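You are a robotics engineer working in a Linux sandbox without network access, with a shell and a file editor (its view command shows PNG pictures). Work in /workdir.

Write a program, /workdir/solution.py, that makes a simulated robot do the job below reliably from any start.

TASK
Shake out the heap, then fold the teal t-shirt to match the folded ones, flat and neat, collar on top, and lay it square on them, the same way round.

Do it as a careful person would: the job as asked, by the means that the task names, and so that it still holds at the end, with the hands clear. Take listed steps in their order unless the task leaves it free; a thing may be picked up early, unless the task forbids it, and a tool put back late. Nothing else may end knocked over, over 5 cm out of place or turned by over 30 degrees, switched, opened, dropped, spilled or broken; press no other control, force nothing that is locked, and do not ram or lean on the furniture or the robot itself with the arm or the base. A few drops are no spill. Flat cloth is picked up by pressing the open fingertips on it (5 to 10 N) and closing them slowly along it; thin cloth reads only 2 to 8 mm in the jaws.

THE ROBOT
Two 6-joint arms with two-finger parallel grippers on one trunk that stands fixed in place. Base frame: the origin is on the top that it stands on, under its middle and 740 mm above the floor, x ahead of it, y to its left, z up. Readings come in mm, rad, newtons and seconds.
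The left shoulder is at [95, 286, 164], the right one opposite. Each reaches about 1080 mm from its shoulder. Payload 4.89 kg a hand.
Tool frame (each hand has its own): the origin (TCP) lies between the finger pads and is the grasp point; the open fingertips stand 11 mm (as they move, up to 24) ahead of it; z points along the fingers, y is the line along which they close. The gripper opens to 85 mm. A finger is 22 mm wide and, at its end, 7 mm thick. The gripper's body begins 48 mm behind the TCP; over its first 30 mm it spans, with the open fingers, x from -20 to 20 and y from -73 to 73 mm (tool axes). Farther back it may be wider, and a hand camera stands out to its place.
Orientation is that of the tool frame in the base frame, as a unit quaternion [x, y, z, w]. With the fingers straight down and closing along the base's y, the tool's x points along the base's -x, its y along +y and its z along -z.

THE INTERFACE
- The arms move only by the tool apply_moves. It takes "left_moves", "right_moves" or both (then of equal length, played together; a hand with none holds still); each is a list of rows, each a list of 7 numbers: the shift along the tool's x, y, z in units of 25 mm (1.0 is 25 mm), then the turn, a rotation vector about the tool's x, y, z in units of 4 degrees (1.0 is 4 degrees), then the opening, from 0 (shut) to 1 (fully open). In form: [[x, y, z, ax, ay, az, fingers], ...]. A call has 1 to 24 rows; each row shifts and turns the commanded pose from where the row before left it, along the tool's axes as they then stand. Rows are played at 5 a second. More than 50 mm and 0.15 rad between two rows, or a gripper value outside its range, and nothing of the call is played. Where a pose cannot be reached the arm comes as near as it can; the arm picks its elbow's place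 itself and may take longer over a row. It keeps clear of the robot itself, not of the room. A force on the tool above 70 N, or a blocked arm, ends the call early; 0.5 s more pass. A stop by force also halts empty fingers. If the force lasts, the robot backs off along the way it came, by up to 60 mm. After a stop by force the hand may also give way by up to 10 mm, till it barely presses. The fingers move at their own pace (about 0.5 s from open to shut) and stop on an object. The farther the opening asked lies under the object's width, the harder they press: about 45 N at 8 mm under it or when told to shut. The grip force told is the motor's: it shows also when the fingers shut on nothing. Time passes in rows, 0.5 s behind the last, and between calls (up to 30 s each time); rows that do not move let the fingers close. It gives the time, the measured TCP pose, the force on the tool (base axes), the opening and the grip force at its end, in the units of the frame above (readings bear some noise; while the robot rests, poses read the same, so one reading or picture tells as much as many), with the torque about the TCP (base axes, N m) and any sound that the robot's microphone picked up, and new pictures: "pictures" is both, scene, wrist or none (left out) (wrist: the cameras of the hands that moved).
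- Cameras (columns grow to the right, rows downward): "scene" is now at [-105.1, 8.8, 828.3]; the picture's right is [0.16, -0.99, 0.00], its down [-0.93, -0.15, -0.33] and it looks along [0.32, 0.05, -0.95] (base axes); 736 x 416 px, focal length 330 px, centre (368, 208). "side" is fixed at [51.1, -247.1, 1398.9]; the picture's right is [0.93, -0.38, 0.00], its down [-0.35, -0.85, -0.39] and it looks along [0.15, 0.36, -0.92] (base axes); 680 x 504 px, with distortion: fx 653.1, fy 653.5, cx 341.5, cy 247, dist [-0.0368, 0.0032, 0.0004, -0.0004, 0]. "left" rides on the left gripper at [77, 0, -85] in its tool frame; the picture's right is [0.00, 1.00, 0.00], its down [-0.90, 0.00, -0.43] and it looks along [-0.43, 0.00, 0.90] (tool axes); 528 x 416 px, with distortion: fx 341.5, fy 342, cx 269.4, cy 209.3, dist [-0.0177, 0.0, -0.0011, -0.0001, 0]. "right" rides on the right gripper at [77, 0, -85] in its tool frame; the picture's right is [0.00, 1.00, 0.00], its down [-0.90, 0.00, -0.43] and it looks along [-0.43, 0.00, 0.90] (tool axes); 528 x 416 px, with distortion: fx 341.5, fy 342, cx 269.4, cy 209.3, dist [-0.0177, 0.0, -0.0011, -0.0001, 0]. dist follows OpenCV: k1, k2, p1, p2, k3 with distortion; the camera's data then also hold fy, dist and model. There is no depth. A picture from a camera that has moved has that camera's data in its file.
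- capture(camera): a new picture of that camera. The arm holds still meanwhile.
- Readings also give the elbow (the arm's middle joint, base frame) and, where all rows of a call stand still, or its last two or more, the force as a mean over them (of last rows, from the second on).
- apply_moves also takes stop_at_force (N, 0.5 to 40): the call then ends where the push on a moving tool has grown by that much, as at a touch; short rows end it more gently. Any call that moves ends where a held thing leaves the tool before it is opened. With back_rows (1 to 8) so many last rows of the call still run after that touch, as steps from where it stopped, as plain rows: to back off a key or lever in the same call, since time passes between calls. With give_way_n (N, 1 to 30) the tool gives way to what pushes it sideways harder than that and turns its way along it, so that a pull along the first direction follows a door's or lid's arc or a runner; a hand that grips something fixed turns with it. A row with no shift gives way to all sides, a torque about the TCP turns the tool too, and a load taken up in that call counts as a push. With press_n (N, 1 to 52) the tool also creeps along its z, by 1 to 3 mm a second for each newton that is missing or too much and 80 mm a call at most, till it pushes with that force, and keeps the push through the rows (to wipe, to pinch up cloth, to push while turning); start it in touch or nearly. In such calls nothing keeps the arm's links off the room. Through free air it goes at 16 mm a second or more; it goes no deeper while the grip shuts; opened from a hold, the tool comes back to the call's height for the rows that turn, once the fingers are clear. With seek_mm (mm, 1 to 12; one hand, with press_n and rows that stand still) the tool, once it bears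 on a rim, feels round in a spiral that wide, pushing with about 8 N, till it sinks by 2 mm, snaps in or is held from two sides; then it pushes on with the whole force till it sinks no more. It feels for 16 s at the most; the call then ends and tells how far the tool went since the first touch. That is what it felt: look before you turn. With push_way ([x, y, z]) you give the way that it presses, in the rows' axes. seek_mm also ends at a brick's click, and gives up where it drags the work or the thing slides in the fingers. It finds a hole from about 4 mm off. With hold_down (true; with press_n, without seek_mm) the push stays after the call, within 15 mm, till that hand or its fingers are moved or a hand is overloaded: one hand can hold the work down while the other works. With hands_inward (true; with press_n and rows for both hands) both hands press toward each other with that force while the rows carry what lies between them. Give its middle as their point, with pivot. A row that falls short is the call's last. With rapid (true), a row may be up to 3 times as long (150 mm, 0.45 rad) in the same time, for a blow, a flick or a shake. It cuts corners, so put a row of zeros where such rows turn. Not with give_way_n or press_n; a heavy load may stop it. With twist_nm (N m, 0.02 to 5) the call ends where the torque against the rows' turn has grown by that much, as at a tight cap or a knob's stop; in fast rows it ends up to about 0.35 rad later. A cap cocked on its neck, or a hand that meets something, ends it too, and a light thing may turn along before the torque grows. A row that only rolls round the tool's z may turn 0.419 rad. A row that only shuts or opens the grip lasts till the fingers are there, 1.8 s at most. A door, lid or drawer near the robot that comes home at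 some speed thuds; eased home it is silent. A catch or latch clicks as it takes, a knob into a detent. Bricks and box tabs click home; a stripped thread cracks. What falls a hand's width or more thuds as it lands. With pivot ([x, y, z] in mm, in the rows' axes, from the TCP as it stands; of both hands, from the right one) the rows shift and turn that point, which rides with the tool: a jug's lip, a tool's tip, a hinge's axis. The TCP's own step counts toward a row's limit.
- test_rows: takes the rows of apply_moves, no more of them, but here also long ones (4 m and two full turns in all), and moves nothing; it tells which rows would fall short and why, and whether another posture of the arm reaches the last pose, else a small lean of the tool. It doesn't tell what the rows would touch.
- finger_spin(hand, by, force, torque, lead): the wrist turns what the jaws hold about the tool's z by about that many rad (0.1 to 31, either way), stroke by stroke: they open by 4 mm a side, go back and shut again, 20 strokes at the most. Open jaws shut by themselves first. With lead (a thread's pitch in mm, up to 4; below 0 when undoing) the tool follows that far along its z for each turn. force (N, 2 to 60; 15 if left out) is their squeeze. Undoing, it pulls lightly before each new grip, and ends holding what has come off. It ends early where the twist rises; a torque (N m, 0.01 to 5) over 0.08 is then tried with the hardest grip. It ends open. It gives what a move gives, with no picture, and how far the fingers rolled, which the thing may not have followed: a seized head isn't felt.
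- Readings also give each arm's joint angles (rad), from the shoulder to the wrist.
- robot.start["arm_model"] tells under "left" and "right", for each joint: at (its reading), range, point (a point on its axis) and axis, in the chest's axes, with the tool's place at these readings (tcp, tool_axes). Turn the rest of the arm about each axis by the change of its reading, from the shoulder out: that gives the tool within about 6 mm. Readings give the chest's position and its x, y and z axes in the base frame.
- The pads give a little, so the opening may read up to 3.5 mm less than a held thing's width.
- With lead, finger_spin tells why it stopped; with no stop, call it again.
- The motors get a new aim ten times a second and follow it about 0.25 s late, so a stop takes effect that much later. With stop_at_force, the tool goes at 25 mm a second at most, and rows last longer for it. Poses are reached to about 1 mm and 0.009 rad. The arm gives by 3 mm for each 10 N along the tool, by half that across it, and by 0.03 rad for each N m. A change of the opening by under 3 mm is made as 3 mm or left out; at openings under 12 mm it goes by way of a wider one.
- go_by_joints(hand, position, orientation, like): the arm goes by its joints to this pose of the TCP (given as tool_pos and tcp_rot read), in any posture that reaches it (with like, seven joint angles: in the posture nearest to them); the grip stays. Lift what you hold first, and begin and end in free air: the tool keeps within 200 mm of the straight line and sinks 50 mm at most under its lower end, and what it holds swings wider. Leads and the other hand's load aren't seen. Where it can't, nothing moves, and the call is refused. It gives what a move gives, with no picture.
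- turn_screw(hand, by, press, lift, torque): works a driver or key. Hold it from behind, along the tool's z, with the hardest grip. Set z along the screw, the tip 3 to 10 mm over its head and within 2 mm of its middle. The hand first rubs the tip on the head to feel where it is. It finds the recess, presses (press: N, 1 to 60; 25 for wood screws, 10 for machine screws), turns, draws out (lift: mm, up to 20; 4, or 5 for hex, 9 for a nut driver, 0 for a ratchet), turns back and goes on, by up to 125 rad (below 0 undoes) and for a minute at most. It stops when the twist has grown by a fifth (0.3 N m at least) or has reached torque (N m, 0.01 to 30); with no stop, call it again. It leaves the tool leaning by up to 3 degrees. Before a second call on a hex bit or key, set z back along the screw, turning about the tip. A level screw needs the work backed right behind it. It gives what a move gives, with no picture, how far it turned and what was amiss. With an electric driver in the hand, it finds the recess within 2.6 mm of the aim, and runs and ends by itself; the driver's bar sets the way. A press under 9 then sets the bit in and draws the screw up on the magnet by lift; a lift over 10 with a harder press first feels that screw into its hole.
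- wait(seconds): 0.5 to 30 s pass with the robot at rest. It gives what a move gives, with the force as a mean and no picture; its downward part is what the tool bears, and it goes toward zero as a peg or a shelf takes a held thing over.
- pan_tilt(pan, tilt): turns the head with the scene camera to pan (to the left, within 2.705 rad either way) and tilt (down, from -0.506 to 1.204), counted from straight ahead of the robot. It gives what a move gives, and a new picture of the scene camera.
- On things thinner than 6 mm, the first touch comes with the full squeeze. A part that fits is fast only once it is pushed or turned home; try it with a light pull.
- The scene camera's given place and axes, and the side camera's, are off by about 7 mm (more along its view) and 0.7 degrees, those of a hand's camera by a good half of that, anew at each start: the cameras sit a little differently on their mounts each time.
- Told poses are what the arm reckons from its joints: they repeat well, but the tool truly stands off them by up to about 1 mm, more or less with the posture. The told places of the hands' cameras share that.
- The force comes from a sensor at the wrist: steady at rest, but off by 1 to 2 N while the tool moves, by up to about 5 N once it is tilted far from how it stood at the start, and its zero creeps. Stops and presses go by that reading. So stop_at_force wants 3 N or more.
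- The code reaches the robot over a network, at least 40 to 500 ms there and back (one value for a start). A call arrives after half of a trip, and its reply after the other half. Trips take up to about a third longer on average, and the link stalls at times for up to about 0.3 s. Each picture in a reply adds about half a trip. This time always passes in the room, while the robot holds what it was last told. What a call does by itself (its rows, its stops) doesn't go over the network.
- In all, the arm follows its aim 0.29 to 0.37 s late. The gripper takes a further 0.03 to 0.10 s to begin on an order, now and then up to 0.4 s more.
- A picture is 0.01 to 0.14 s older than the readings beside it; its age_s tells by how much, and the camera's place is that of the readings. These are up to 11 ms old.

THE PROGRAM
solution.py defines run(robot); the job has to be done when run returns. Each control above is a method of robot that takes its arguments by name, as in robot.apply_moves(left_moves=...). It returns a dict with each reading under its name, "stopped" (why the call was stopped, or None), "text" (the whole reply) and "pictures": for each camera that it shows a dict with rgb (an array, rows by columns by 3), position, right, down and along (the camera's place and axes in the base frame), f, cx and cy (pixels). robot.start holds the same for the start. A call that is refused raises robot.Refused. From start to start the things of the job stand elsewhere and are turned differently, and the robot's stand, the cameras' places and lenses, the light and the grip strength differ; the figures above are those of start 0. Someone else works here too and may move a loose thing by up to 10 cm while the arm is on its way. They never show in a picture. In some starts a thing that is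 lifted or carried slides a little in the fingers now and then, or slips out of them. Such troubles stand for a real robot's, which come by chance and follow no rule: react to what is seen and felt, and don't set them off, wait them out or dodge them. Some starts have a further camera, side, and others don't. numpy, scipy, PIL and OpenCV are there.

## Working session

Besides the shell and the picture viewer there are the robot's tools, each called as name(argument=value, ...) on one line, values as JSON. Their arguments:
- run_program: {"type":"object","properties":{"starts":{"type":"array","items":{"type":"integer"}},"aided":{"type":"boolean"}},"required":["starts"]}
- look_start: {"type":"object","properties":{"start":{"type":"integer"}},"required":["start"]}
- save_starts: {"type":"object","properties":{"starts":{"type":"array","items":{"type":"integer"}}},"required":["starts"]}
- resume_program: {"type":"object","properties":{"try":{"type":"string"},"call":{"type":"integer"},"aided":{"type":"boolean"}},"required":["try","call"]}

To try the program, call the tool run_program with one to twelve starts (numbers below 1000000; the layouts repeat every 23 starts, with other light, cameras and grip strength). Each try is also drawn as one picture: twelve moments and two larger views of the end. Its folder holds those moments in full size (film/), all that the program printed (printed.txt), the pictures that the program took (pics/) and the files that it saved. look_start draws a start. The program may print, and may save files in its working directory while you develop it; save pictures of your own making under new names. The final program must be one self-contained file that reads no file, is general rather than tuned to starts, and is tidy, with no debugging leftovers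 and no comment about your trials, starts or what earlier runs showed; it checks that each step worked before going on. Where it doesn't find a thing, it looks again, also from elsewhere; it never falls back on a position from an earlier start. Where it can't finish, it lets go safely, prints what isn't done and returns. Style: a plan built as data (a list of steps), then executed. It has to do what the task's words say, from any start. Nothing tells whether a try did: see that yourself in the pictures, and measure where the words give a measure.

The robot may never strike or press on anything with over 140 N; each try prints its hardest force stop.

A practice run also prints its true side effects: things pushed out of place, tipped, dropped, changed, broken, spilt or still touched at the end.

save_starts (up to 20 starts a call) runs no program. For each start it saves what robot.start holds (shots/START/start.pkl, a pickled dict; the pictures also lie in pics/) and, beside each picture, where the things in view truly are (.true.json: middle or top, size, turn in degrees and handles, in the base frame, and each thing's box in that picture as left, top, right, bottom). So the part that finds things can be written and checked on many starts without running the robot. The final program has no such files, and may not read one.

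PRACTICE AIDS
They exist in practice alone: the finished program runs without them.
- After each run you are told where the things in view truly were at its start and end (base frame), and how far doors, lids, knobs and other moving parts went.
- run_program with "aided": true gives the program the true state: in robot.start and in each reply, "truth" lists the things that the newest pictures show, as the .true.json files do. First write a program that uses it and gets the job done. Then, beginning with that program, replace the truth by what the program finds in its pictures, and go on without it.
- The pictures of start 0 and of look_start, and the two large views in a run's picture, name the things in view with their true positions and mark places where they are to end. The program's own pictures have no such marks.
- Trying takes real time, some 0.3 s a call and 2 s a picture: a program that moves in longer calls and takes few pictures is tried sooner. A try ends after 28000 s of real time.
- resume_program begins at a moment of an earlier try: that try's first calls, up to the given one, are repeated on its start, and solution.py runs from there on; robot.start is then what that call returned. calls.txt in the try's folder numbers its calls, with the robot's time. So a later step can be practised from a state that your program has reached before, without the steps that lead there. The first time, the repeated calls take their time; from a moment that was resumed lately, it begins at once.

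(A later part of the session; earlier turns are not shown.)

```bash
cd /workdir; cat src/d_see.py src/e_shape.py src/g_site.py src/h_cloth.py
```

```text
# ---------------------------------------------------------------- seeing

CELL = 2.0
GRID_X, GRID_Y = np.arange(-300.0, 1000.0, CELL), np.arange(-800.0, 800.0, CELL)
GRID = np.stack(np.meshgrid(GRID_X, GRID_Y, indexing="ij"), -1)
CORNER = GRID[0, 0]


def project(camera, points):
    """Pixels of points in the base frame; far outside the picture for what the camera cannot see."""
    offset = np.asarray(points, float) - camera["position"]
    depth = offset @ np.asarray(camera["along"])
    x, y = (offset @ np.asarray(camera[axis]) / np.maximum(depth, 1.0) for axis in ("right", "down"))
    k1, k2, p1, p2, k3 = camera.get("dist", [0.0] * 5)
    r2 = x * x + y * y
    radial = 1 + r2 * (k1 + r2 * (k2 + r2 * k3))
    pixels = np.stack([camera["f"] * (x * radial + 2 * p1 * x * y + p2 * (r2 + 2 * x * x)) + camera["cx"],
                       camera.get("fy", camera["f"]) * (y * radial + p1 * (r2 + 2 * y * y) + 2 * p2 * x * y)
                       + camera["cy"]], -1)
    return np.where(((depth < 1) | (r2 > 4))[..., None], -1e4, pixels)


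def colours(rgb):
    """Masks of teal cloth, purple print and wood, by ratios that brightness does not change."""
    smooth = cv2.GaussianBlur(rgb.astype(np.float32), (0, 0), 0.8) + 6
    green, blue = np.log(smooth[..., 1] / smooth[..., 0]), np.log(smooth[..., 2] / smooth[..., 1])
    return ((green > 0.14) & (green - 1.3 * blue > 0.27), (blue > 0.28) & (green < -0.05),
            (green < -0.1) & (blue < -0.2) & (blue < green + 0.12))


def disc(radius):
    return cv2.getStructuringElement(cv2.MORPH_ELLIPSE, (2 * int(round(radius / CELL)) + 1,) * 2)


def grown(mask, radius):
    change = cv2.dilate if radius > 0 else cv2.erode
    return change(mask.astype(np.uint8), disc(abs(radius))) > 0


def area(mask):
    return float(mask.sum()) * CELL ** 2


def blobs(mask):
    """The connected parts of a mask, largest first."""
    count, labels, stats, _ = cv2.connectedComponentsWithStats(mask.astype(np.uint8), connectivity=4)
    return [labels == 1 + k for k in np.argsort(-stats[1:, cv2.CC_STAT_AREA])[:6]]


def sample(grid, points):
    cells = (np.asarray(points, float)[..., :2] - CORNER) / CELL
    return ndimage.map_coordinates(np.asarray(grid, np.float32), np.moveaxis(np.atleast_2d(cells), -1, 0), order=1,
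                                   mode="nearest").reshape(cells.shape[:-1])


def filled(polygon):
    cells = np.round((np.asarray(polygon) - CORNER)[:, ::-1] / CELL * 8).astype(np.int32)
    return cv2.fillPoly(np.zeros(GRID.shape[:2], np.uint8), [cells], 1, shift=3) > 0


def depth_in(mask):
    """Signed distance to a mask's edge, positive inside."""
    inside, outside = (cv2.distanceTransform(m.astype(np.uint8), cv2.DIST_L2, 5) for m in (mask, ~mask))
    return CELL * np.where(mask, inside - 0.5, 0.5 - outside)


def resampled(line, step):
    run = np.concatenate([[0], np.cumsum(norm(np.diff(line, axis=0)))])
    marks = np.linspace(0, run[-1], max(2, int(round(run[-1] / step)) + 1))
    return np.stack([np.interp(marks, run, line[:, k]) for k in range(2)], 1)


def outline(mask, step=CELL):
    """The outer edge of a mask, counter-clockwise seen from above, in even steps."""
    found = max(cv2.findContours(mask.astype(np.uint8), cv2.RETR_EXTERNAL, cv2.CHAIN_APPROX_NONE)[0], key=len)
    line = ndimage.gaussian_filter1d(found[:, 0, ::-1] * CELL + CORNER, 1.2, axis=0, mode="wrap")
    if (line[:, 0] * np.roll(line[:, 1], -1) - line[:, 1] * np.roll(line[:, 0], -1)).sum() < 0:
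        line = line[::-1]
    return resampled(np.vstack([line, line[:1]]), step)[:-1]


def robot_cover(arms, name, camera):
    """The pixels of a picture that the robot itself may hide."""
    cover = np.zeros(camera["rgb"].shape[:2], np.uint8)
    bodies = [part(MAST, slice(0, 3))]
    for hand in HANDS:
        links = part(forward(hand, arms.joints(hand))[2], slice(0, 7 if hand == name else 10))
        bodies.append((links[0][0], links[1][0], links[2]))
        for side in (-1, 1):
            inner = arms.width(hand) / 2 - 1
            finger = [(x * half, side * y, z) for x in (-1, 1) for half, z, reach in ((12, 25 - inner / 3.2, 12), (16, -55, 34))
                      for y in (inner, inner + reach)]
            pixels = project(camera, arms.place(hand) + np.array(finger) @ arms.axes(hand).T)
            if (pixels > -1e4).all():
                cv2.fillConvexPoly(cover, cv2.convexHull(pixels.astype(np.int32)), 1)
    for starts, ends, radii in bodies:
        for start, end, radius in zip(starts, ends, radii):
            balls = np.linspace(start, end, int(norm(end - start) / 12) + 2)
            depths = (balls - camera["position"]) @ np.asarray(camera["along"])
            for pixel, depth, far in zip(project(camera, balls), depths, norm(balls - camera["position"])):
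                if pixel[0] > -1e4 and far > 2.2 * radius + 60:
                    cv2.circle(cover, tuple(int(v) for v in pixel), int(camera["f"] * (radius + 2) * far / depth ** 2), 1, -1)
    return cover


class View:
    """A picture laid onto a level plane."""

    def __init__(self, camera, cover, height):
        self.camera, self.cover, self.height = camera, cover, height
        self.eye = np.asarray(camera["position"], float)
        pixels = project(camera, np.dstack([GRID, np.full(GRID.shape[:2], height)])).astype(np.float32)
        self.rgb = cv2.remap(camera["rgb"], pixels, None, cv2.INTER_LINEAR)
        self.seen = cv2.remap(1 - cover, pixels, None, cv2.INTER_NEAREST) > 0
        self.teal, self.purple, self.wood = (mask & self.seen for mask in colours(self.rgb))

    def level(self, height):
        return View(self.camera, self.cover, height)

    def hide(self, points):
        """Takes what lies behind the body with these corner points as not seen."""
        cast = self.eye + (points - self.eye) * ((self.eye[2] - self.height) / (self.eye[2] - points[:, 2]))[:, None]
        self.seen = self.seen & ~filled(cv2.convexHull(cast[:, :2].astype(np.float32))[:, 0])
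        self.teal, self.purple, self.wood = (mask & self.seen for mask in (self.teal, self.purple, self.wood))
        return self

    def add(self, other):
        """Fills in from another view what this one does not show."""
        for name in ("teal", "purple", "wood", "seen"):
            setattr(self, name, np.where(self.seen, getattr(self, name), getattr(other, name)))


class Eyes(Hands):
    """Looks at places on the table with the cameras."""

    def __init__(self, robot):
        super().__init__(robot)
        self.mounts = {}
        for hand in HANDS:
            camera, (place, axes) = robot.start["pictures"][hand], self.pose(hand)
            self.mounts[hand] = {**camera, "position": axes.T @ (camera["position"] - place),
                                 **{axis: axes.T @ camera[axis] for axis in ("right", "down", "along")}}

    def view(self, name, height=4.0):
        camera = self.picture(name)
        return View(camera, robot_cover(self, name, camera), height)

    def head_view(self, target, height=4.0):
        toward = np.asarray(target, float) - self.robot.start["pictures"]["scene"]["position"]
        tilt = min(1.2, np.arctan2(-toward[2], norm(toward[:2])))
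        camera = self.call("pan_tilt", pan=0.5 * bearing(toward), tilt=float(tilt))["pictures"]["scene"]
        return View(camera, robot_cover(self, "scene", camera), height)

    def lookouts(self, hand, points, other_q, keep_off):
        """Poses from which a hand's camera sees the points past the arms, and their costs."""
        mount, count = self.mounts[hand], 2500
        middle = (points.min(0) + points.max(0)) / 2
        eyes = middle + self.dice.uniform([-130, -130, 300], [130, 130, 680], (count, 3))
        along = unit(middle + self.dice.uniform(-150, 150, (count, 3)) * [1, 1, 0] - eyes)
        right = unit(np.cross(along, np.c_[heading(self.dice.uniform(-np.pi, np.pi, count)).T, np.zeros(count)]))
        axes = np.stack([right, np.cross(along, right), along], -1) @ np.array([mount[k] for k in ("right", "down", "along")])
        axes = Rotation.from_matrix(axes).as_matrix()
        places = eyes - axes @ mount["position"]
        u, v = np.moveaxis(project(mount, (points - places[:, None]) @ axes), -1, 0)
        rows, columns = mount["rgb"].shape[:2]
        tip_u, tip_v = project(mount, [13, 38, 14])
        hidden = (v > tip_v - 6) & (abs(u - mount["cx"]) > tip_u - mount["cx"] - 6)
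        cost = 20 * (hidden | (u < 6) | (v < 6) | (u > columns - 6) | (v > rows - 6)).mean(1)
        cost += (eyes[:, 2] - middle[2]) / 500 + 3 * norm((eyes - middle)[:, :2]) / (eyes[:, 2] - middle[2])
        best = np.argsort(cost)[:400]
        places, axes, eyes, cost = places[best], axes[best], eyes[best], cost[best]
        q = inverse(hand, places, axes)
        links, others = forward(hand, np.nan_to_num(q))[2], forward(OTHER[hand], other_q)[2]
        room = np.minimum(own_room(hand, q), gap(links, others) - ARMS_APART)
        if keep_off is not None:
            room = np.minimum(room, gap(part(links, slice(3, 11)), keep_off))
        cost += shortfall(room) + 0.08 * np.nan_to_num(norm(q - self.joints(hand)))
        for point in points:
            ray = (eyes[:, None], point[None, None], np.zeros(1))
            cost += 20 / len(points) * (np.min([gap(ray, part(links, slice(0, 7))), gap(ray, others), gap(ray, MAST)], 0) < 0)
        return places, axes, cost

    def look(self, points, height=4.0, hands=HANDS, keep_off=None):
        """A view of points on the table from above, by one of the given hands; these end open."""
        points, options = np.c_[points, np.full(len(points), height)], []
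        for hand in hands:
            resting = {OTHER[hand]: REST[OTHER[hand]]} if OTHER[hand] in hands else {}
            other_q = inverse(OTHER[hand], *REST[OTHER[hand]]) if resting else self.joints(OTHER[hand])
            places, axes, cost = self.lookouts(hand, points, other_q, keep_off or self.keep_off)
            options += [(cost[k], hand, {hand: (places[k], axes[k]), **resting}) for k in np.argsort(cost)[:4]]
        for _, hand, goals in sorted(options, key=lambda option: option[0]):
            try:
                self.travel(goals, keep_off=keep_off, opening=dict.fromkeys(hands, 1.0), rest=1)
                return self.view(hand, height)
            except Trouble:
                continue
        raise Trouble("no place to look from")


# ---------------------------------------------------------------- the shirt's shape

# Half of the flat shirt's edge as (along, across) in mm, from the back of the neck to the hem.
HALF_EDGE = np.array([[218, 0], [222, 30], [234, 52], [214, 100], [194, 147], [174, 190], [122, 262],
                      [42, 213], [48, 173], [-100, 172], [-240, 171], [-240, 0]], float)
EDGE = np.vstack([HALF_EDGE, HALF_EDGE[-2:0:-1] * [1, -1]])


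class Frame:
    """A place and a direction on the table; its points are (along, across)."""

    def __init__(self, origin, angle):
        self.origin, self.angle = np.asarray(origin, float)[:2], float(angle)
        self.axes = np.array([heading(angle), perp(heading(angle))])

    def __call__(self, points):
        return self.origin + np.asarray(points, float) @ self.axes

    def local(self, points):
        return (np.asarray(points, float)[..., :2] - self.origin) @ self.axes.T


def fit_edge(depth, model, frame, scale=8.0):
    """The frame near the given one that puts the model's points on a mask's edge, and their misses."""
    def misses(guess):
        return sample(depth, Frame(guess[:2], guess[2] / 200)(model))

    best = optimize.least_squares(misses, [*frame.origin, 200 * frame.angle], loss="cauchy", f_scale=scale,
                                  diff_step=None, x_scale=10.0, max_nfev=40)
    return Frame(best.x[:2], best.x[2] / 200), best.fun


def fit_box(line, frame):
    """The rectangle that an outline follows, as its frame and half sizes, and how far each point lies outside it."""
    def misses(guess):
        return (abs(Frame(guess[:2], guess[2] / 200).local(line)) - guess[3:]).max(1)

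    low, high = np.percentile(frame.local(line), [8, 92], axis=0)
    best = optimize.least_squares(misses, [*frame((low + high) / 2), 200 * frame.angle, *(high - low) / 2], loss="soft_l1", f_scale=4.0)
    return Frame(best.x[:2], best.x[2] / 200), best.x[3:], best.fun


# ---------------------------------------------------------------- the table and the pile

PILE_HALF, PILE_TOP = np.array([122.0, 107.0]), 50.0
BOARD_HALF = np.array([150.0, 128.0])
PRINT_AT = 35.0
CORNERS = np.array([[1, 1], [-1, 1], [-1, -1], [1, -1]], float)


def rim(half, step=40.0):
    return resampled(CORNERS[[0, 1, 2, 3, 0]] * half, step)[:-1]


def solid(view):
    """Cloth with its print, without specks."""
    return grown(grown(ndimage.binary_fill_holes(grown(view.teal | view.purple, 4)), -8), 4)


def find_table(view):
    """Signed distance to the edge of the wooden top that the robot stands on."""
    near = view.wood & (norm(GRID) < 330)
    if area(near) < 2e4:
        raise Trouble("the table is not seen")
    ratios = np.diff(np.log(cv2.GaussianBlur(view.rgb.astype(np.float32), (0, 0), 1.5) + 6), axis=-1)
    like = view.seen & (norm(ratios - np.median(ratios[near], axis=0)) < 0.13)
    top = max(blobs(grown(grown(like, -5), 5)), key=lambda blob: area(blob & near))
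    return depth_in(hull(top))


def find_pile(view):
    """The frame of the pile, its first axis from the collar to the fold, or None."""
    cloth, best = solid(view), (0.7, None)
    inside = np.vstack([rim(PILE_HALF - 18), rim(PILE_HALF / 2)])
    inner, outer = cloth + 0.6 * ~view.seen, (view.seen & ~cloth) + 0.6 * ~view.seen
    for mark in blobs(grown(grown(view.purple, 5), -5)):
        for angle in np.radians(np.arange(0, 360, 4)) if area(mark) > 1500 else ():
            frame = Frame(GRID[mark].mean(0) - PRINT_AT * heading(angle), angle)
            score = sample(inner, frame(inside)).mean() * sample(outer, frame(rim(PILE_HALF + 24))).mean()
            if score > best[0]:
                best = (score, frame)
    return best[1]


def hull(mask):
    return filled(cv2.convexHull(GRID[mask].astype(np.float32))[:, 0])


def measure_pile(view):
    """The pile's frame from a close view, or None."""
    rough = find_pile(view)
    if rough is None:
        return None
    cloth = blobs(solid(view) & filled(rough(CORNERS * (PILE_HALF + 20))))[0]
    frame, misses = fit_edge(depth_in(hull(cloth)), rim(PILE_HALF - 3, 8.0), rough)
    return frame if np.median(np.abs(misses)) < 8 else None


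POSTS = np.array([[0, 0], [40, 0], SHOULDER["left"][:2], SHOULDER["right"][:2]])
POST_RADII = np.array([42.0, 30.0, 70.0, 70.0])


class Site:
    """The table with what stands on it, as distances from each of its points."""

    def __init__(self, table, pile):
        self.table, self.pile = table, pile
        self.posts = (norm(GRID[:, :, None] - POSTS) - POST_RADII).min(-1)
        self.board = -depth_in(filled(pile(CORNERS * BOARD_HALF)))
        self.free = np.min([table, self.posts, self.board], 0)
        self.pile_box = np.array([at(corner, z) for corner in pile(CORNERS * (PILE_HALF + 9)) for z in (8, PILE_TOP)])
        rods = [[at(pile([end, across]), 15) for across in (-70, 0, 70)] for end in (-85, 85)]
        self.pile_rods = (np.array(rods[0]), np.array(rods[1]), np.full(3, 42.0))

    def pinch_turns(self, point, yaw, turns=(0.0,)):
        """Those turns of a pinch with which both fingers come down on the free table."""
        return [turn for turn in turns if sample(self.free, point + np.outer([-25, 25], perp(heading(yaw + turn)))).min() > 8]

    def plan(self, ways, turns=None, hands=None, idle=PARKED):
        return plan_ways(ways, turns, hands, self.pile_rods, idle)


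# ---------------------------------------------------------------- reading the shirt

# The print as (along, across) from the gem's middle, which lies GEM_AT up from the shirt's middle.
GEM = np.array([[37, 33], [6, 52], [-52, 0], [6, -52], [37, -33]], float)
LETTERS = np.stack(np.meshgrid([-72.0, -68.0, -64.0], np.arange(-68.0, 69.0, 4)), -1).reshape(-1, 2)
GEM_AT = 89.0


def find_print(view, cloth):
    """The shirt's frame as its print tells it, or None where no whole gem shows."""
    ink = grown(cloth, -3) & view.seen & ~view.teal
    gems = [blob for blob in blobs(grown(grown(ink, -8), 8)) if area(blob & view.purple) > 1500]
    if not gems or not 3500 < area(gems[0]) < 9000:
        return None
    middle, depth, letters = GRID[gems[0]].mean(0), depth_in(gems[0]), ink & ~grown(gems[0], 4)
    edge = resampled(np.vstack([GEM, GEM[:1]]), 5)
    frames = [Frame(middle, angle) for angle in np.radians(np.arange(0, 360, 3))]
    best = min(frames, key=lambda frame: np.abs(sample(depth, frame(edge))).mean() - 8 * sample(letters, frame(LETTERS)).mean())
    return Frame(best([-GEM_AT, 0]), best.angle)


def bends(line, reach=14.0):
    """How sharply an outline turns at each of its points; corners that stand out count above 0."""
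    step = int(reach / CELL)
    ahead, behind = (np.roll(line, -step, 0) - line) @ [1, 1j], (line - np.roll(line, step, 0)) @ [1, 1j]
    return np.angle(ahead / behind)


def stretches(line, arcs):
    """For each point of an outline, the points that far along it, as complex numbers about their middle."""
    around = (line @ [1, 1j])[(np.arange(len(line))[:, None] + (arcs / CELL).astype(int)) % len(line)]
    return around - around.mean(1, keepdims=True)


def laid_over(around, half, arcs):
    """How far each stretch of an outline lies off a symmetric piece of edge that is turned to fit it."""
    half = resampled(np.asarray(half, float), 1.0)[abs(arcs)]
    model = half[:, 0] + 1j * np.sign(arcs) * half[:, 1]
    model -= model.mean()
    turn = around @ model.conj()
    return around * (turn / abs(turn)).conj()[:, None] - model


def find_neck(line, printed=None):
    """The index of the neck's middle on an outline, and how far (mm) the outline there is from a collar's and shoulders'."""
    arcs, misfit = np.arange(-126, 127, 6), np.inf
    around, weights = stretches(line, arcs), np.where(abs(arcs) < 80, 2.0, 1.0)
    weights = np.sqrt(weights / weights.sum())
    hinges = np.c_[arcs ** 0, arcs, np.maximum(0, arcs - 55), np.maximum(0, -arcs - 55)] * weights[:, None]
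    for dip, width in itertools.product((0.7, 1.1), (0.9, 1.0, 1.1)):
        half = HALF_EDGE[:7] * [1, width]
        half[:2, 0] = half[2, 0] + dip * (half[:2, 0] - half[2, 0])
        off = laid_over(around, half, arcs).real
        detail = off * weights - (off * weights) @ hinges @ np.linalg.pinv(hinges)
        misfit = np.minimum(misfit, norm(detail) + 0.3 * np.sqrt((off ** 2).mean(1)))
    if printed is not None:
        misfit = misfit - 1.0 + np.maximum(0, norm(line - printed(HALF_EDGE[0])) - 30) / 15
    return int(np.argmin(misfit)), float(misfit.min())


def find_hem(line):
    """How far (mm) an outline is from a hem between two square corners, the index of its middle, and its half length."""
    found = []
    for half in (146, 154, 162, 170):
        arcs = np.arange(-half - 80, half + 81, 6)
        misfit = np.sqrt((abs(laid_over(stretches(line, arcs), [[0, 0], [0, half], [-90, half]], arcs)) ** 2).mean(1))
        found.append((float(misfit.min()), int(np.argmin(misfit)), half))
    return min(found)


def creases(view, mask):
    """The share of a mask's inside that lies in the shade of folds and wrinkles."""
    light = np.log(view.rgb[..., 1] + 6.0)
    shade = cv2.GaussianBlur(light, (0, 0), 6.0) - cv2.GaussianBlur(light, (0, 0), 1.2)
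    inside = grown(mask & view.teal, -14)
    return area(inside & (shade > 0.09)) / max(area(inside), 1.0)
```

```bash
cd /workdir; cat src/i_ways.py
```

```text
# ---------------------------------------------------------------- the ways that the job needs
# Where both hands hold one edge, their ways come as (left, right).

PINCH_OPENING, PINCH_FORCE, STACK_OPENING = 42.0, 7.0, 38.0
HANG_HEIGHT, FULL_STRETCH, FAR_END = 520.0, 285.0, 200.0
FOLD_LINE, FOLD_LEAN, PINCH_DRAG = 107.0, 0.6, 14.0
EDGE_TURNS, TURNS_ROUND, EITHER_WAY = (0.0, 0.35, -0.35), (0.0, 0.8, -0.8, 1.57), (0.0, np.pi)
SPREAD_ENDS = ((-260, 230), (-260, 150), (-260, 105), (-160, 130), (-90, 130), (-30, 130), (30, 130))

Hold = collections.namedtuple("Hold", "frame half height yaws")
Take = collections.namedtuple("Take", "grips yaws turns inward")


def corner_turns(sense):
    """A corner may be pinched across either of its edges, or between them."""
    return tuple(sense * np.pi / 4 * np.arange(3))


def pinch_at(point, yaw, height=6.0):
    return Station(at(point, height), yaw, pinch=True)


def hold_of(points, height, yaws):
    """The hold of two hands at these points, the left one first."""
    span = points[0] - points[1]
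    return Hold(Frame(np.mean(points, 0), bearing(span) - np.pi / 2), norm(span[:2]) / 2, height, np.array(yaws))


def abreast(frame, yaws, stops):
    """Ways of both hands side by side. A stop is (along, height, half span, wrists' lean apart, fingers' lean ahead)."""
    return [[Station(at(frame([along, side * half]), height), yaw, np.array([0.3 * apart + ahead, -side * apart]) @ frame.axes)
             for along, height, half, apart, ahead in stops] for side, yaw in zip((1, -1), yaws)]


def chained(*pairs):
    return [[station for pair in pairs for station in pair[k]] for k in range(2)]


def swung(start, end):
    """Ways that carry both hands from one hold to another."""
    turn = wrap(end.frame.angle - start.frame.angle)
    pairs = []
    for share in np.linspace(0, 1, 3 + int(max(abs(turn), *abs(end.yaws - start.yaws)) / 0.9)):
        origin, half, height, yaws = ((1 - share) * a + share * b for a, b in
                                      zip((start.frame.origin, *start[1:]), (end.frame.origin, *end[1:])))
        pairs.append(abreast(Frame(origin, start.frame.angle + share * turn), yaws, [(0, height, half, 0.1 + 0.15 * share, 0)]))
    return chained(*pairs)


def leaving(way, toward):
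    """A way with a last station that draws the opened fingers off the cloth."""
    return way + [way[-1]._replace(tip=way[-1].tip + at(25 * toward, 65))]


def hanging_ways(start, frame, yaws, slack, stretched):
    """From a hold to hanging the shirt over a frame with slack, and on to a stretch; both as half spans."""
    high = Hold(frame, slack, HANG_HEIGHT, np.array(yaws))
    return chained(swung(start, high), abreast(frame, yaws, [(0, HANG_HEIGHT, stretched, 0.25, 0)]))


def lane_ways(lane, half, start, yaws):
    """From a hold on points twice half apart to hanging the shirt over the lane."""
    return hanging_ways(start, Frame(lane([FAR_END - 70, 0]), lane.angle), yaws, np.clip(half - 8, 70, FULL_STRETCH - 30), FULL_STRETCH)


def spreading_ways(lane, yaws, half, end, end_half):
    """Lays the hanging shirt down toward the robot, so that what hangs lowest lies at the lane's far end."""
    start = FAR_END + HANG_HEIGHT - (480 if half < 210 else 420)
    end, end_half = max(end, start - HANG_HEIGHT + 25), min(half, end_half)
    halves = (half, min(half, end_half + 100), min(half, end_half + 15), end_half)
    stops = [(along, HANG_HEIGHT - start + along, span, 0.2, 0) for along, span in zip(np.linspace(start, end, 4), halves)]
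    return [leaving(way, -lane.axes[0]) for way in abreast(lane, yaws, stops + [(end, 20, end_half, 0.15, 0)])]


def spreading_options(site, lane, yaws, half):
    """The spreading ways that end on the free table and keep the cloth off the posts, with their ranks by length."""
    for rank, end in enumerate(SPREAD_ENDS):
        ways = spreading_ways(lane, yaws, half, *end)
        spans = np.linspace(*([station.tip for station in way[:-1]] for way in ways), 12)
        if sample(site.posts, spans).min() > 25 and sample(site.free, spans[[0, -1], -1]).min() > 15:
            yield rank, ways


def bed_ways(bed, yaws, half):
    """Lays the shirt that hangs by its shoulders on its bed, hem first."""
    end = 251 - 0.43 * half
    stops = ((end - 445, 465, half, 0.2, 0), (end - 245, 262, half, 0.2, 0), (end - 110, 122, half, 0.15, -0.2), (end, 14, half, 0.05, -0.5))
    return [leaving(way, bed.axes[0]) for way in abreast(bed, yaws, stops)]


def shoulder_ways(bed, half, start, yaws):
    """From a hold on the shoulders to hanging the shirt over its bed and laying it there."""
    return chained(hanging_ways(start, Frame(bed([-40, 0]), bed.angle), yaws, half - 18, half + 30), bed_ways(bed, yaws, half))


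def plan_lift(site, take, frame, half, onward):
    """Poses for a take and for the ways onward(frame, half, hold, yaws) from it, or None.

    Where the arms would have to cross, one hand first carries its grip round the other one: its poses come first."""
    grips, yaws, turns, inward = take
    start = hold_of(grips, 130, yaws)
    square = start.yaws + wrap(2 * (start.frame.angle + np.pi / 2 - start.yaws)) / 2
    pinches = [[pinch_at(grip, yaw)] for grip, yaw in zip(grips, yaws)]
    if abs(wrap(start.frame.angle)) < 2.1:
        _, poses = site.plan(chained(pinches, onward(frame, half, start, square + wrap(frame.angle - start.frame.angle))), turns, HANDS)
        if poses:
            return None, poses
    found = []
    for first, second in ((0, 1), (1, 0)) if inward is not None else ():
        points, halfway, left_turns = np.array(grips), np.array(yaws), list(turns)
        points[first] = grips[second] + 170 * inward
        angle = hold_of(points, 0, yaws).frame.angle
        turn = wrap(angle - start.frame.angle) + wrap(frame.angle - angle)
        halfway[first] += turn / 2
        ways = onward(frame, half, hold_of(points, 130, halfway), square + turn)
        carried = [Station(at(grips[first], 100), yaws[first]), Station(at(points[first], 130), halfway[first])]
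        _, lead = site.plan([pinches[first] + carried + ways[first][1:]], [turns[first]], (HANDS[first],))
        if lead and abs(wrap(angle)) < 2.1:
            left_turns[first] = (yaw_of(lead[HANDS[first]][0][1]) - yaws[first],)
            cost, poses = site.plan(chained([ways[k][:1] if k == first else pinches[k] for k in range(2)], ways), left_turns, HANDS)
            if poses:
                found.append((cost, first, {hand: stops[:2] + poses[hand][:1] for hand, stops in lead.items()}, poses))
    return min(found)[2:] if found else None


def fold_way(start, end, yaw, rest_height):
    """Carries an edge over in an arc a little flatter than the flap's own."""
    toward, length = unit(end - start), norm(end - start)
    top = 0.36 * length
    arc = ((0.17, 0.7 * top + 6, -0.2), (0.5, top + 6, 0.2), (0.8, 0.6 * top + rest_height, 0.7), (1, rest_height, 1))
    return leaving([pinch_at(start, yaw)] + [Station(at(start + share * length * toward, z), yaw, -toward * FOLD_LEAN * lean)
                                             for share, z, lean in arc], toward)


def side_ways(shirt, side, grips):
    """Folds the points grips of one side, as (along, out), over the fold line; with the turns that their pinches allow."""
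    return ([fold_way(shirt([along, side * out]), shirt([along, side * (2 * (FOLD_LINE + PINCH_DRAG) - out)]), shirt.angle, 16)
             for along, out in grips], [corner_turns(side) if along < -190 else EDGE_TURNS for along, _ in grips])


def half_ways(shirt, grips, top):
    """Folds the hem, held at grips, up to the top."""
    return ([fold_way(shirt(grip), shirt([top - 42, grip[1]]), shirt.angle + np.pi / 2, 26) for grip in grips],
            [corner_turns(-np.sign(grip[1])) for grip in grips])


def stack_ways(fold, target, length):
    """Turns the packet over like a page, from the frame at the middle of its fold to the one on the pile."""
    yaws = np.full(2, fold.angle + np.pi / 2)
    turned = yaws + wrap(target.angle - fold.angle)
    taken = [[pinch_at(fold([10, side * 80]), yaws[0], 22), Station(at(fold([74, side * 80]), 170), yaws[0])] for side in (1, -1)]
    carried = swung(Hold(Frame(fold([124, 0]), fold.angle), 80, 335, yaws), Hold(Frame(target([-length - 15, 0]), target.angle), 80, 335, turned))
    laid = abreast(target, turned, [(along, PILE_TOP + z, 80, 0, -FOLD_LEAN * lean)
                                    for along, z, lean in ((2 - length, length - 10, 0), (-152, 140, 0.3), (-62, 60, 0.7), (-8, 18, 1))])
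    return [leaving(way, target.axes[0]) for way in chained(taken, carried, laid)], [(0.0, -0.6), (0.0, 0.6)]


# ---------------------------------------------------------------- choosing where to work

WORK_MIDDLE, HEADINGS = np.array([330.0, 0.0]), np.radians(np.arange(-120, 121, 5))
SLEEVE_GRIPS = np.array([[120.0, 251.0], [85.0, 229.0], [165.0, 192.0], [50.0, 205.0], [20.0, 163.0], [-20.0, 161.0]])
CORNER_GRIP, SHOULDER_GRIP = np.array([-222.0, 162.0]), np.array([180.0, 160.0])
HEM_GRIPS = np.array([[-231.0, 84.0], [-231.0, -84.0]])
LANE_EDGE = np.array([[FAR_END + 10, 0], [FAR_END + 10, 190], [40, 220], [-80, 140], [-220, 100], [-220, 0]])


def both_sides(points, step=None):
    points = np.atleast_2d(points) if step is None else resampled(points, step)
    return np.vstack([points, points * [1, -1]])


def spread_over(edge):
    """Points on a closed edge and all over its inside."""
    return np.vstack([edge * share for share in (1.0, 0.75, 0.5, 0.2)])


def ranked_frames(site, needs, angles):
    """Frames that meet needs best. A need is (distances, points, margin wanted, lack that costs 1)."""
    cells = np.argwhere((site.free > 90) & (norm(GRID - WORK_MIDDLE) < 380))
    cells = cells[(cells % 3 == 0).all(1)]
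    origins, found = GRID[tuple(cells.T)], []
    for angle in angles:
        cost = 0.3 * angle ** 2 + (norm(origins - WORK_MIDDLE) / 280) ** 2
        for distances, points, margin, lack in needs:
            spots = cells[:, None] + np.round(Frame((0, 0), angle)(points) / CELL).astype(int)
            least = distances[tuple(np.clip(spots, 0, np.array(distances.shape) - 1).T)].min(0)
            cost += (np.maximum(0, margin - least) / lack) ** 2
        for _ in range(4):
            best = np.argmin(cost)
            found.append((cost[best], Frame(origins[best], angle)))
            cost = np.where(norm(origins - origins[best]) < 16, np.inf, cost)
    return sorted(found, key=lambda entry: entry[0])


def cheapest(frames, efforts, enough=4):
    """The frame that costs least once the arms' efforts there are counted in, or None."""
    found = []
    for cost, frame in frames[:120]:
        if len(found) >= enough or (found and cost > min(found)[0] - 0.5):
            break
        for effort in efforts(frame):
            cost += 0.25 * effort
            if effort >= 100:
                break
        else:
            found.append((cost, len(found), frame))
    return min(found)[2] if found else None


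def first_effort(site, options, hands=None):
    """The effort of the first of several (penalty, ways, turns) that fits."""
    for penalty, ways, turns in options:
        effort = site.plan(ways, turns, hands)[0]
        if effort < 100:
            return effort + penalty
    return 100.0


def choose_lane(site):
    """Where the shirt is shaken out and spread."""
    def efforts(lane):
        yaws, grips = np.full(2, lane.angle + np.pi / 2), lane(both_sides([FAR_END - 30, 160]))
        pinches = [[pinch_at(grip, yaws[0])] for grip in grips]
        yield site.plan(chained(pinches, lane_ways(lane, 160, hold_of(grips, 130, yaws), yaws)), [EDGE_TURNS] * 2, HANDS)[0]
        for half in (160, 270):
            yield first_effort(site, ((0.7 * rank, ways, [EITHER_WAY] * 2) for rank, ways in spreading_options(site, lane, yaws, half)), HANDS)

    edge, far = both_sides(LANE_EDGE, 35), both_sides(LANE_EDGE[:3], 35)
    needs = [(site.table, edge, 22, 20), (site.board, far, 25, 35), (site.board, edge, 0, 45),
             (site.posts, spread_over(far), 70, 35), (site.posts, spread_over(edge), 0, 60)]
    return cheapest(ranked_frames(site, needs, HEADINGS[abs(HEADINGS) < 1.1]), efforts)


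def choose_bed(site):
    """Where the shirt is laid flat and folded."""
    def efforts(bed):
        yield site.plan(bed_ways(bed, np.full(2, bed.angle + np.pi / 2), 170), [EITHER_WAY] * 2, HANDS)[0]
        yield site.plan(*half_ways(bed, HEM_GRIPS, 234))[0]
        for side in (1, -1):
            free = [grip for grip in SLEEVE_GRIPS if site.pinch_turns(bed(grip * [1, side]), bed.angle)]
            yield first_effort(site, ((2 * rank, *side_ways(bed, side, [grip, CORNER_GRIP])) for rank, grip in enumerate(free[:3])))
        yield site.plan(*stack_ways(bed, Frame(site.pile([119, 0]), site.pile.angle), 238))[0]

    body, sleeves, strip = both_sides(HALF_EDGE[8:], 30), both_sides(HALF_EDGE[4:9], 30), rim(np.array([234.0, 112.0]), 30)
    grips = both_sides([SHOULDER_GRIP, CORNER_GRIP])
    needs = [(site.table, np.vstack([body, grips]), 25, 15), (site.table, both_sides(HALF_EDGE[2]), -10, 15), (site.table, sleeves, 0, 50),
             (site.board, strip, 4, 10), (site.board, body, 5, 25), (site.board, sleeves, 5, 120), (site.board, grips, 30, 15),
             (site.posts, spread_over(np.vstack([body, sleeves])), 10, 5), (site.free, np.vstack([body, sleeves]), 45, 70)]
    return cheapest(ranked_frames(site, needs, HEADINGS[abs(wrap(HEADINGS - site.pile.angle)) < 2.45]), efforts)
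```

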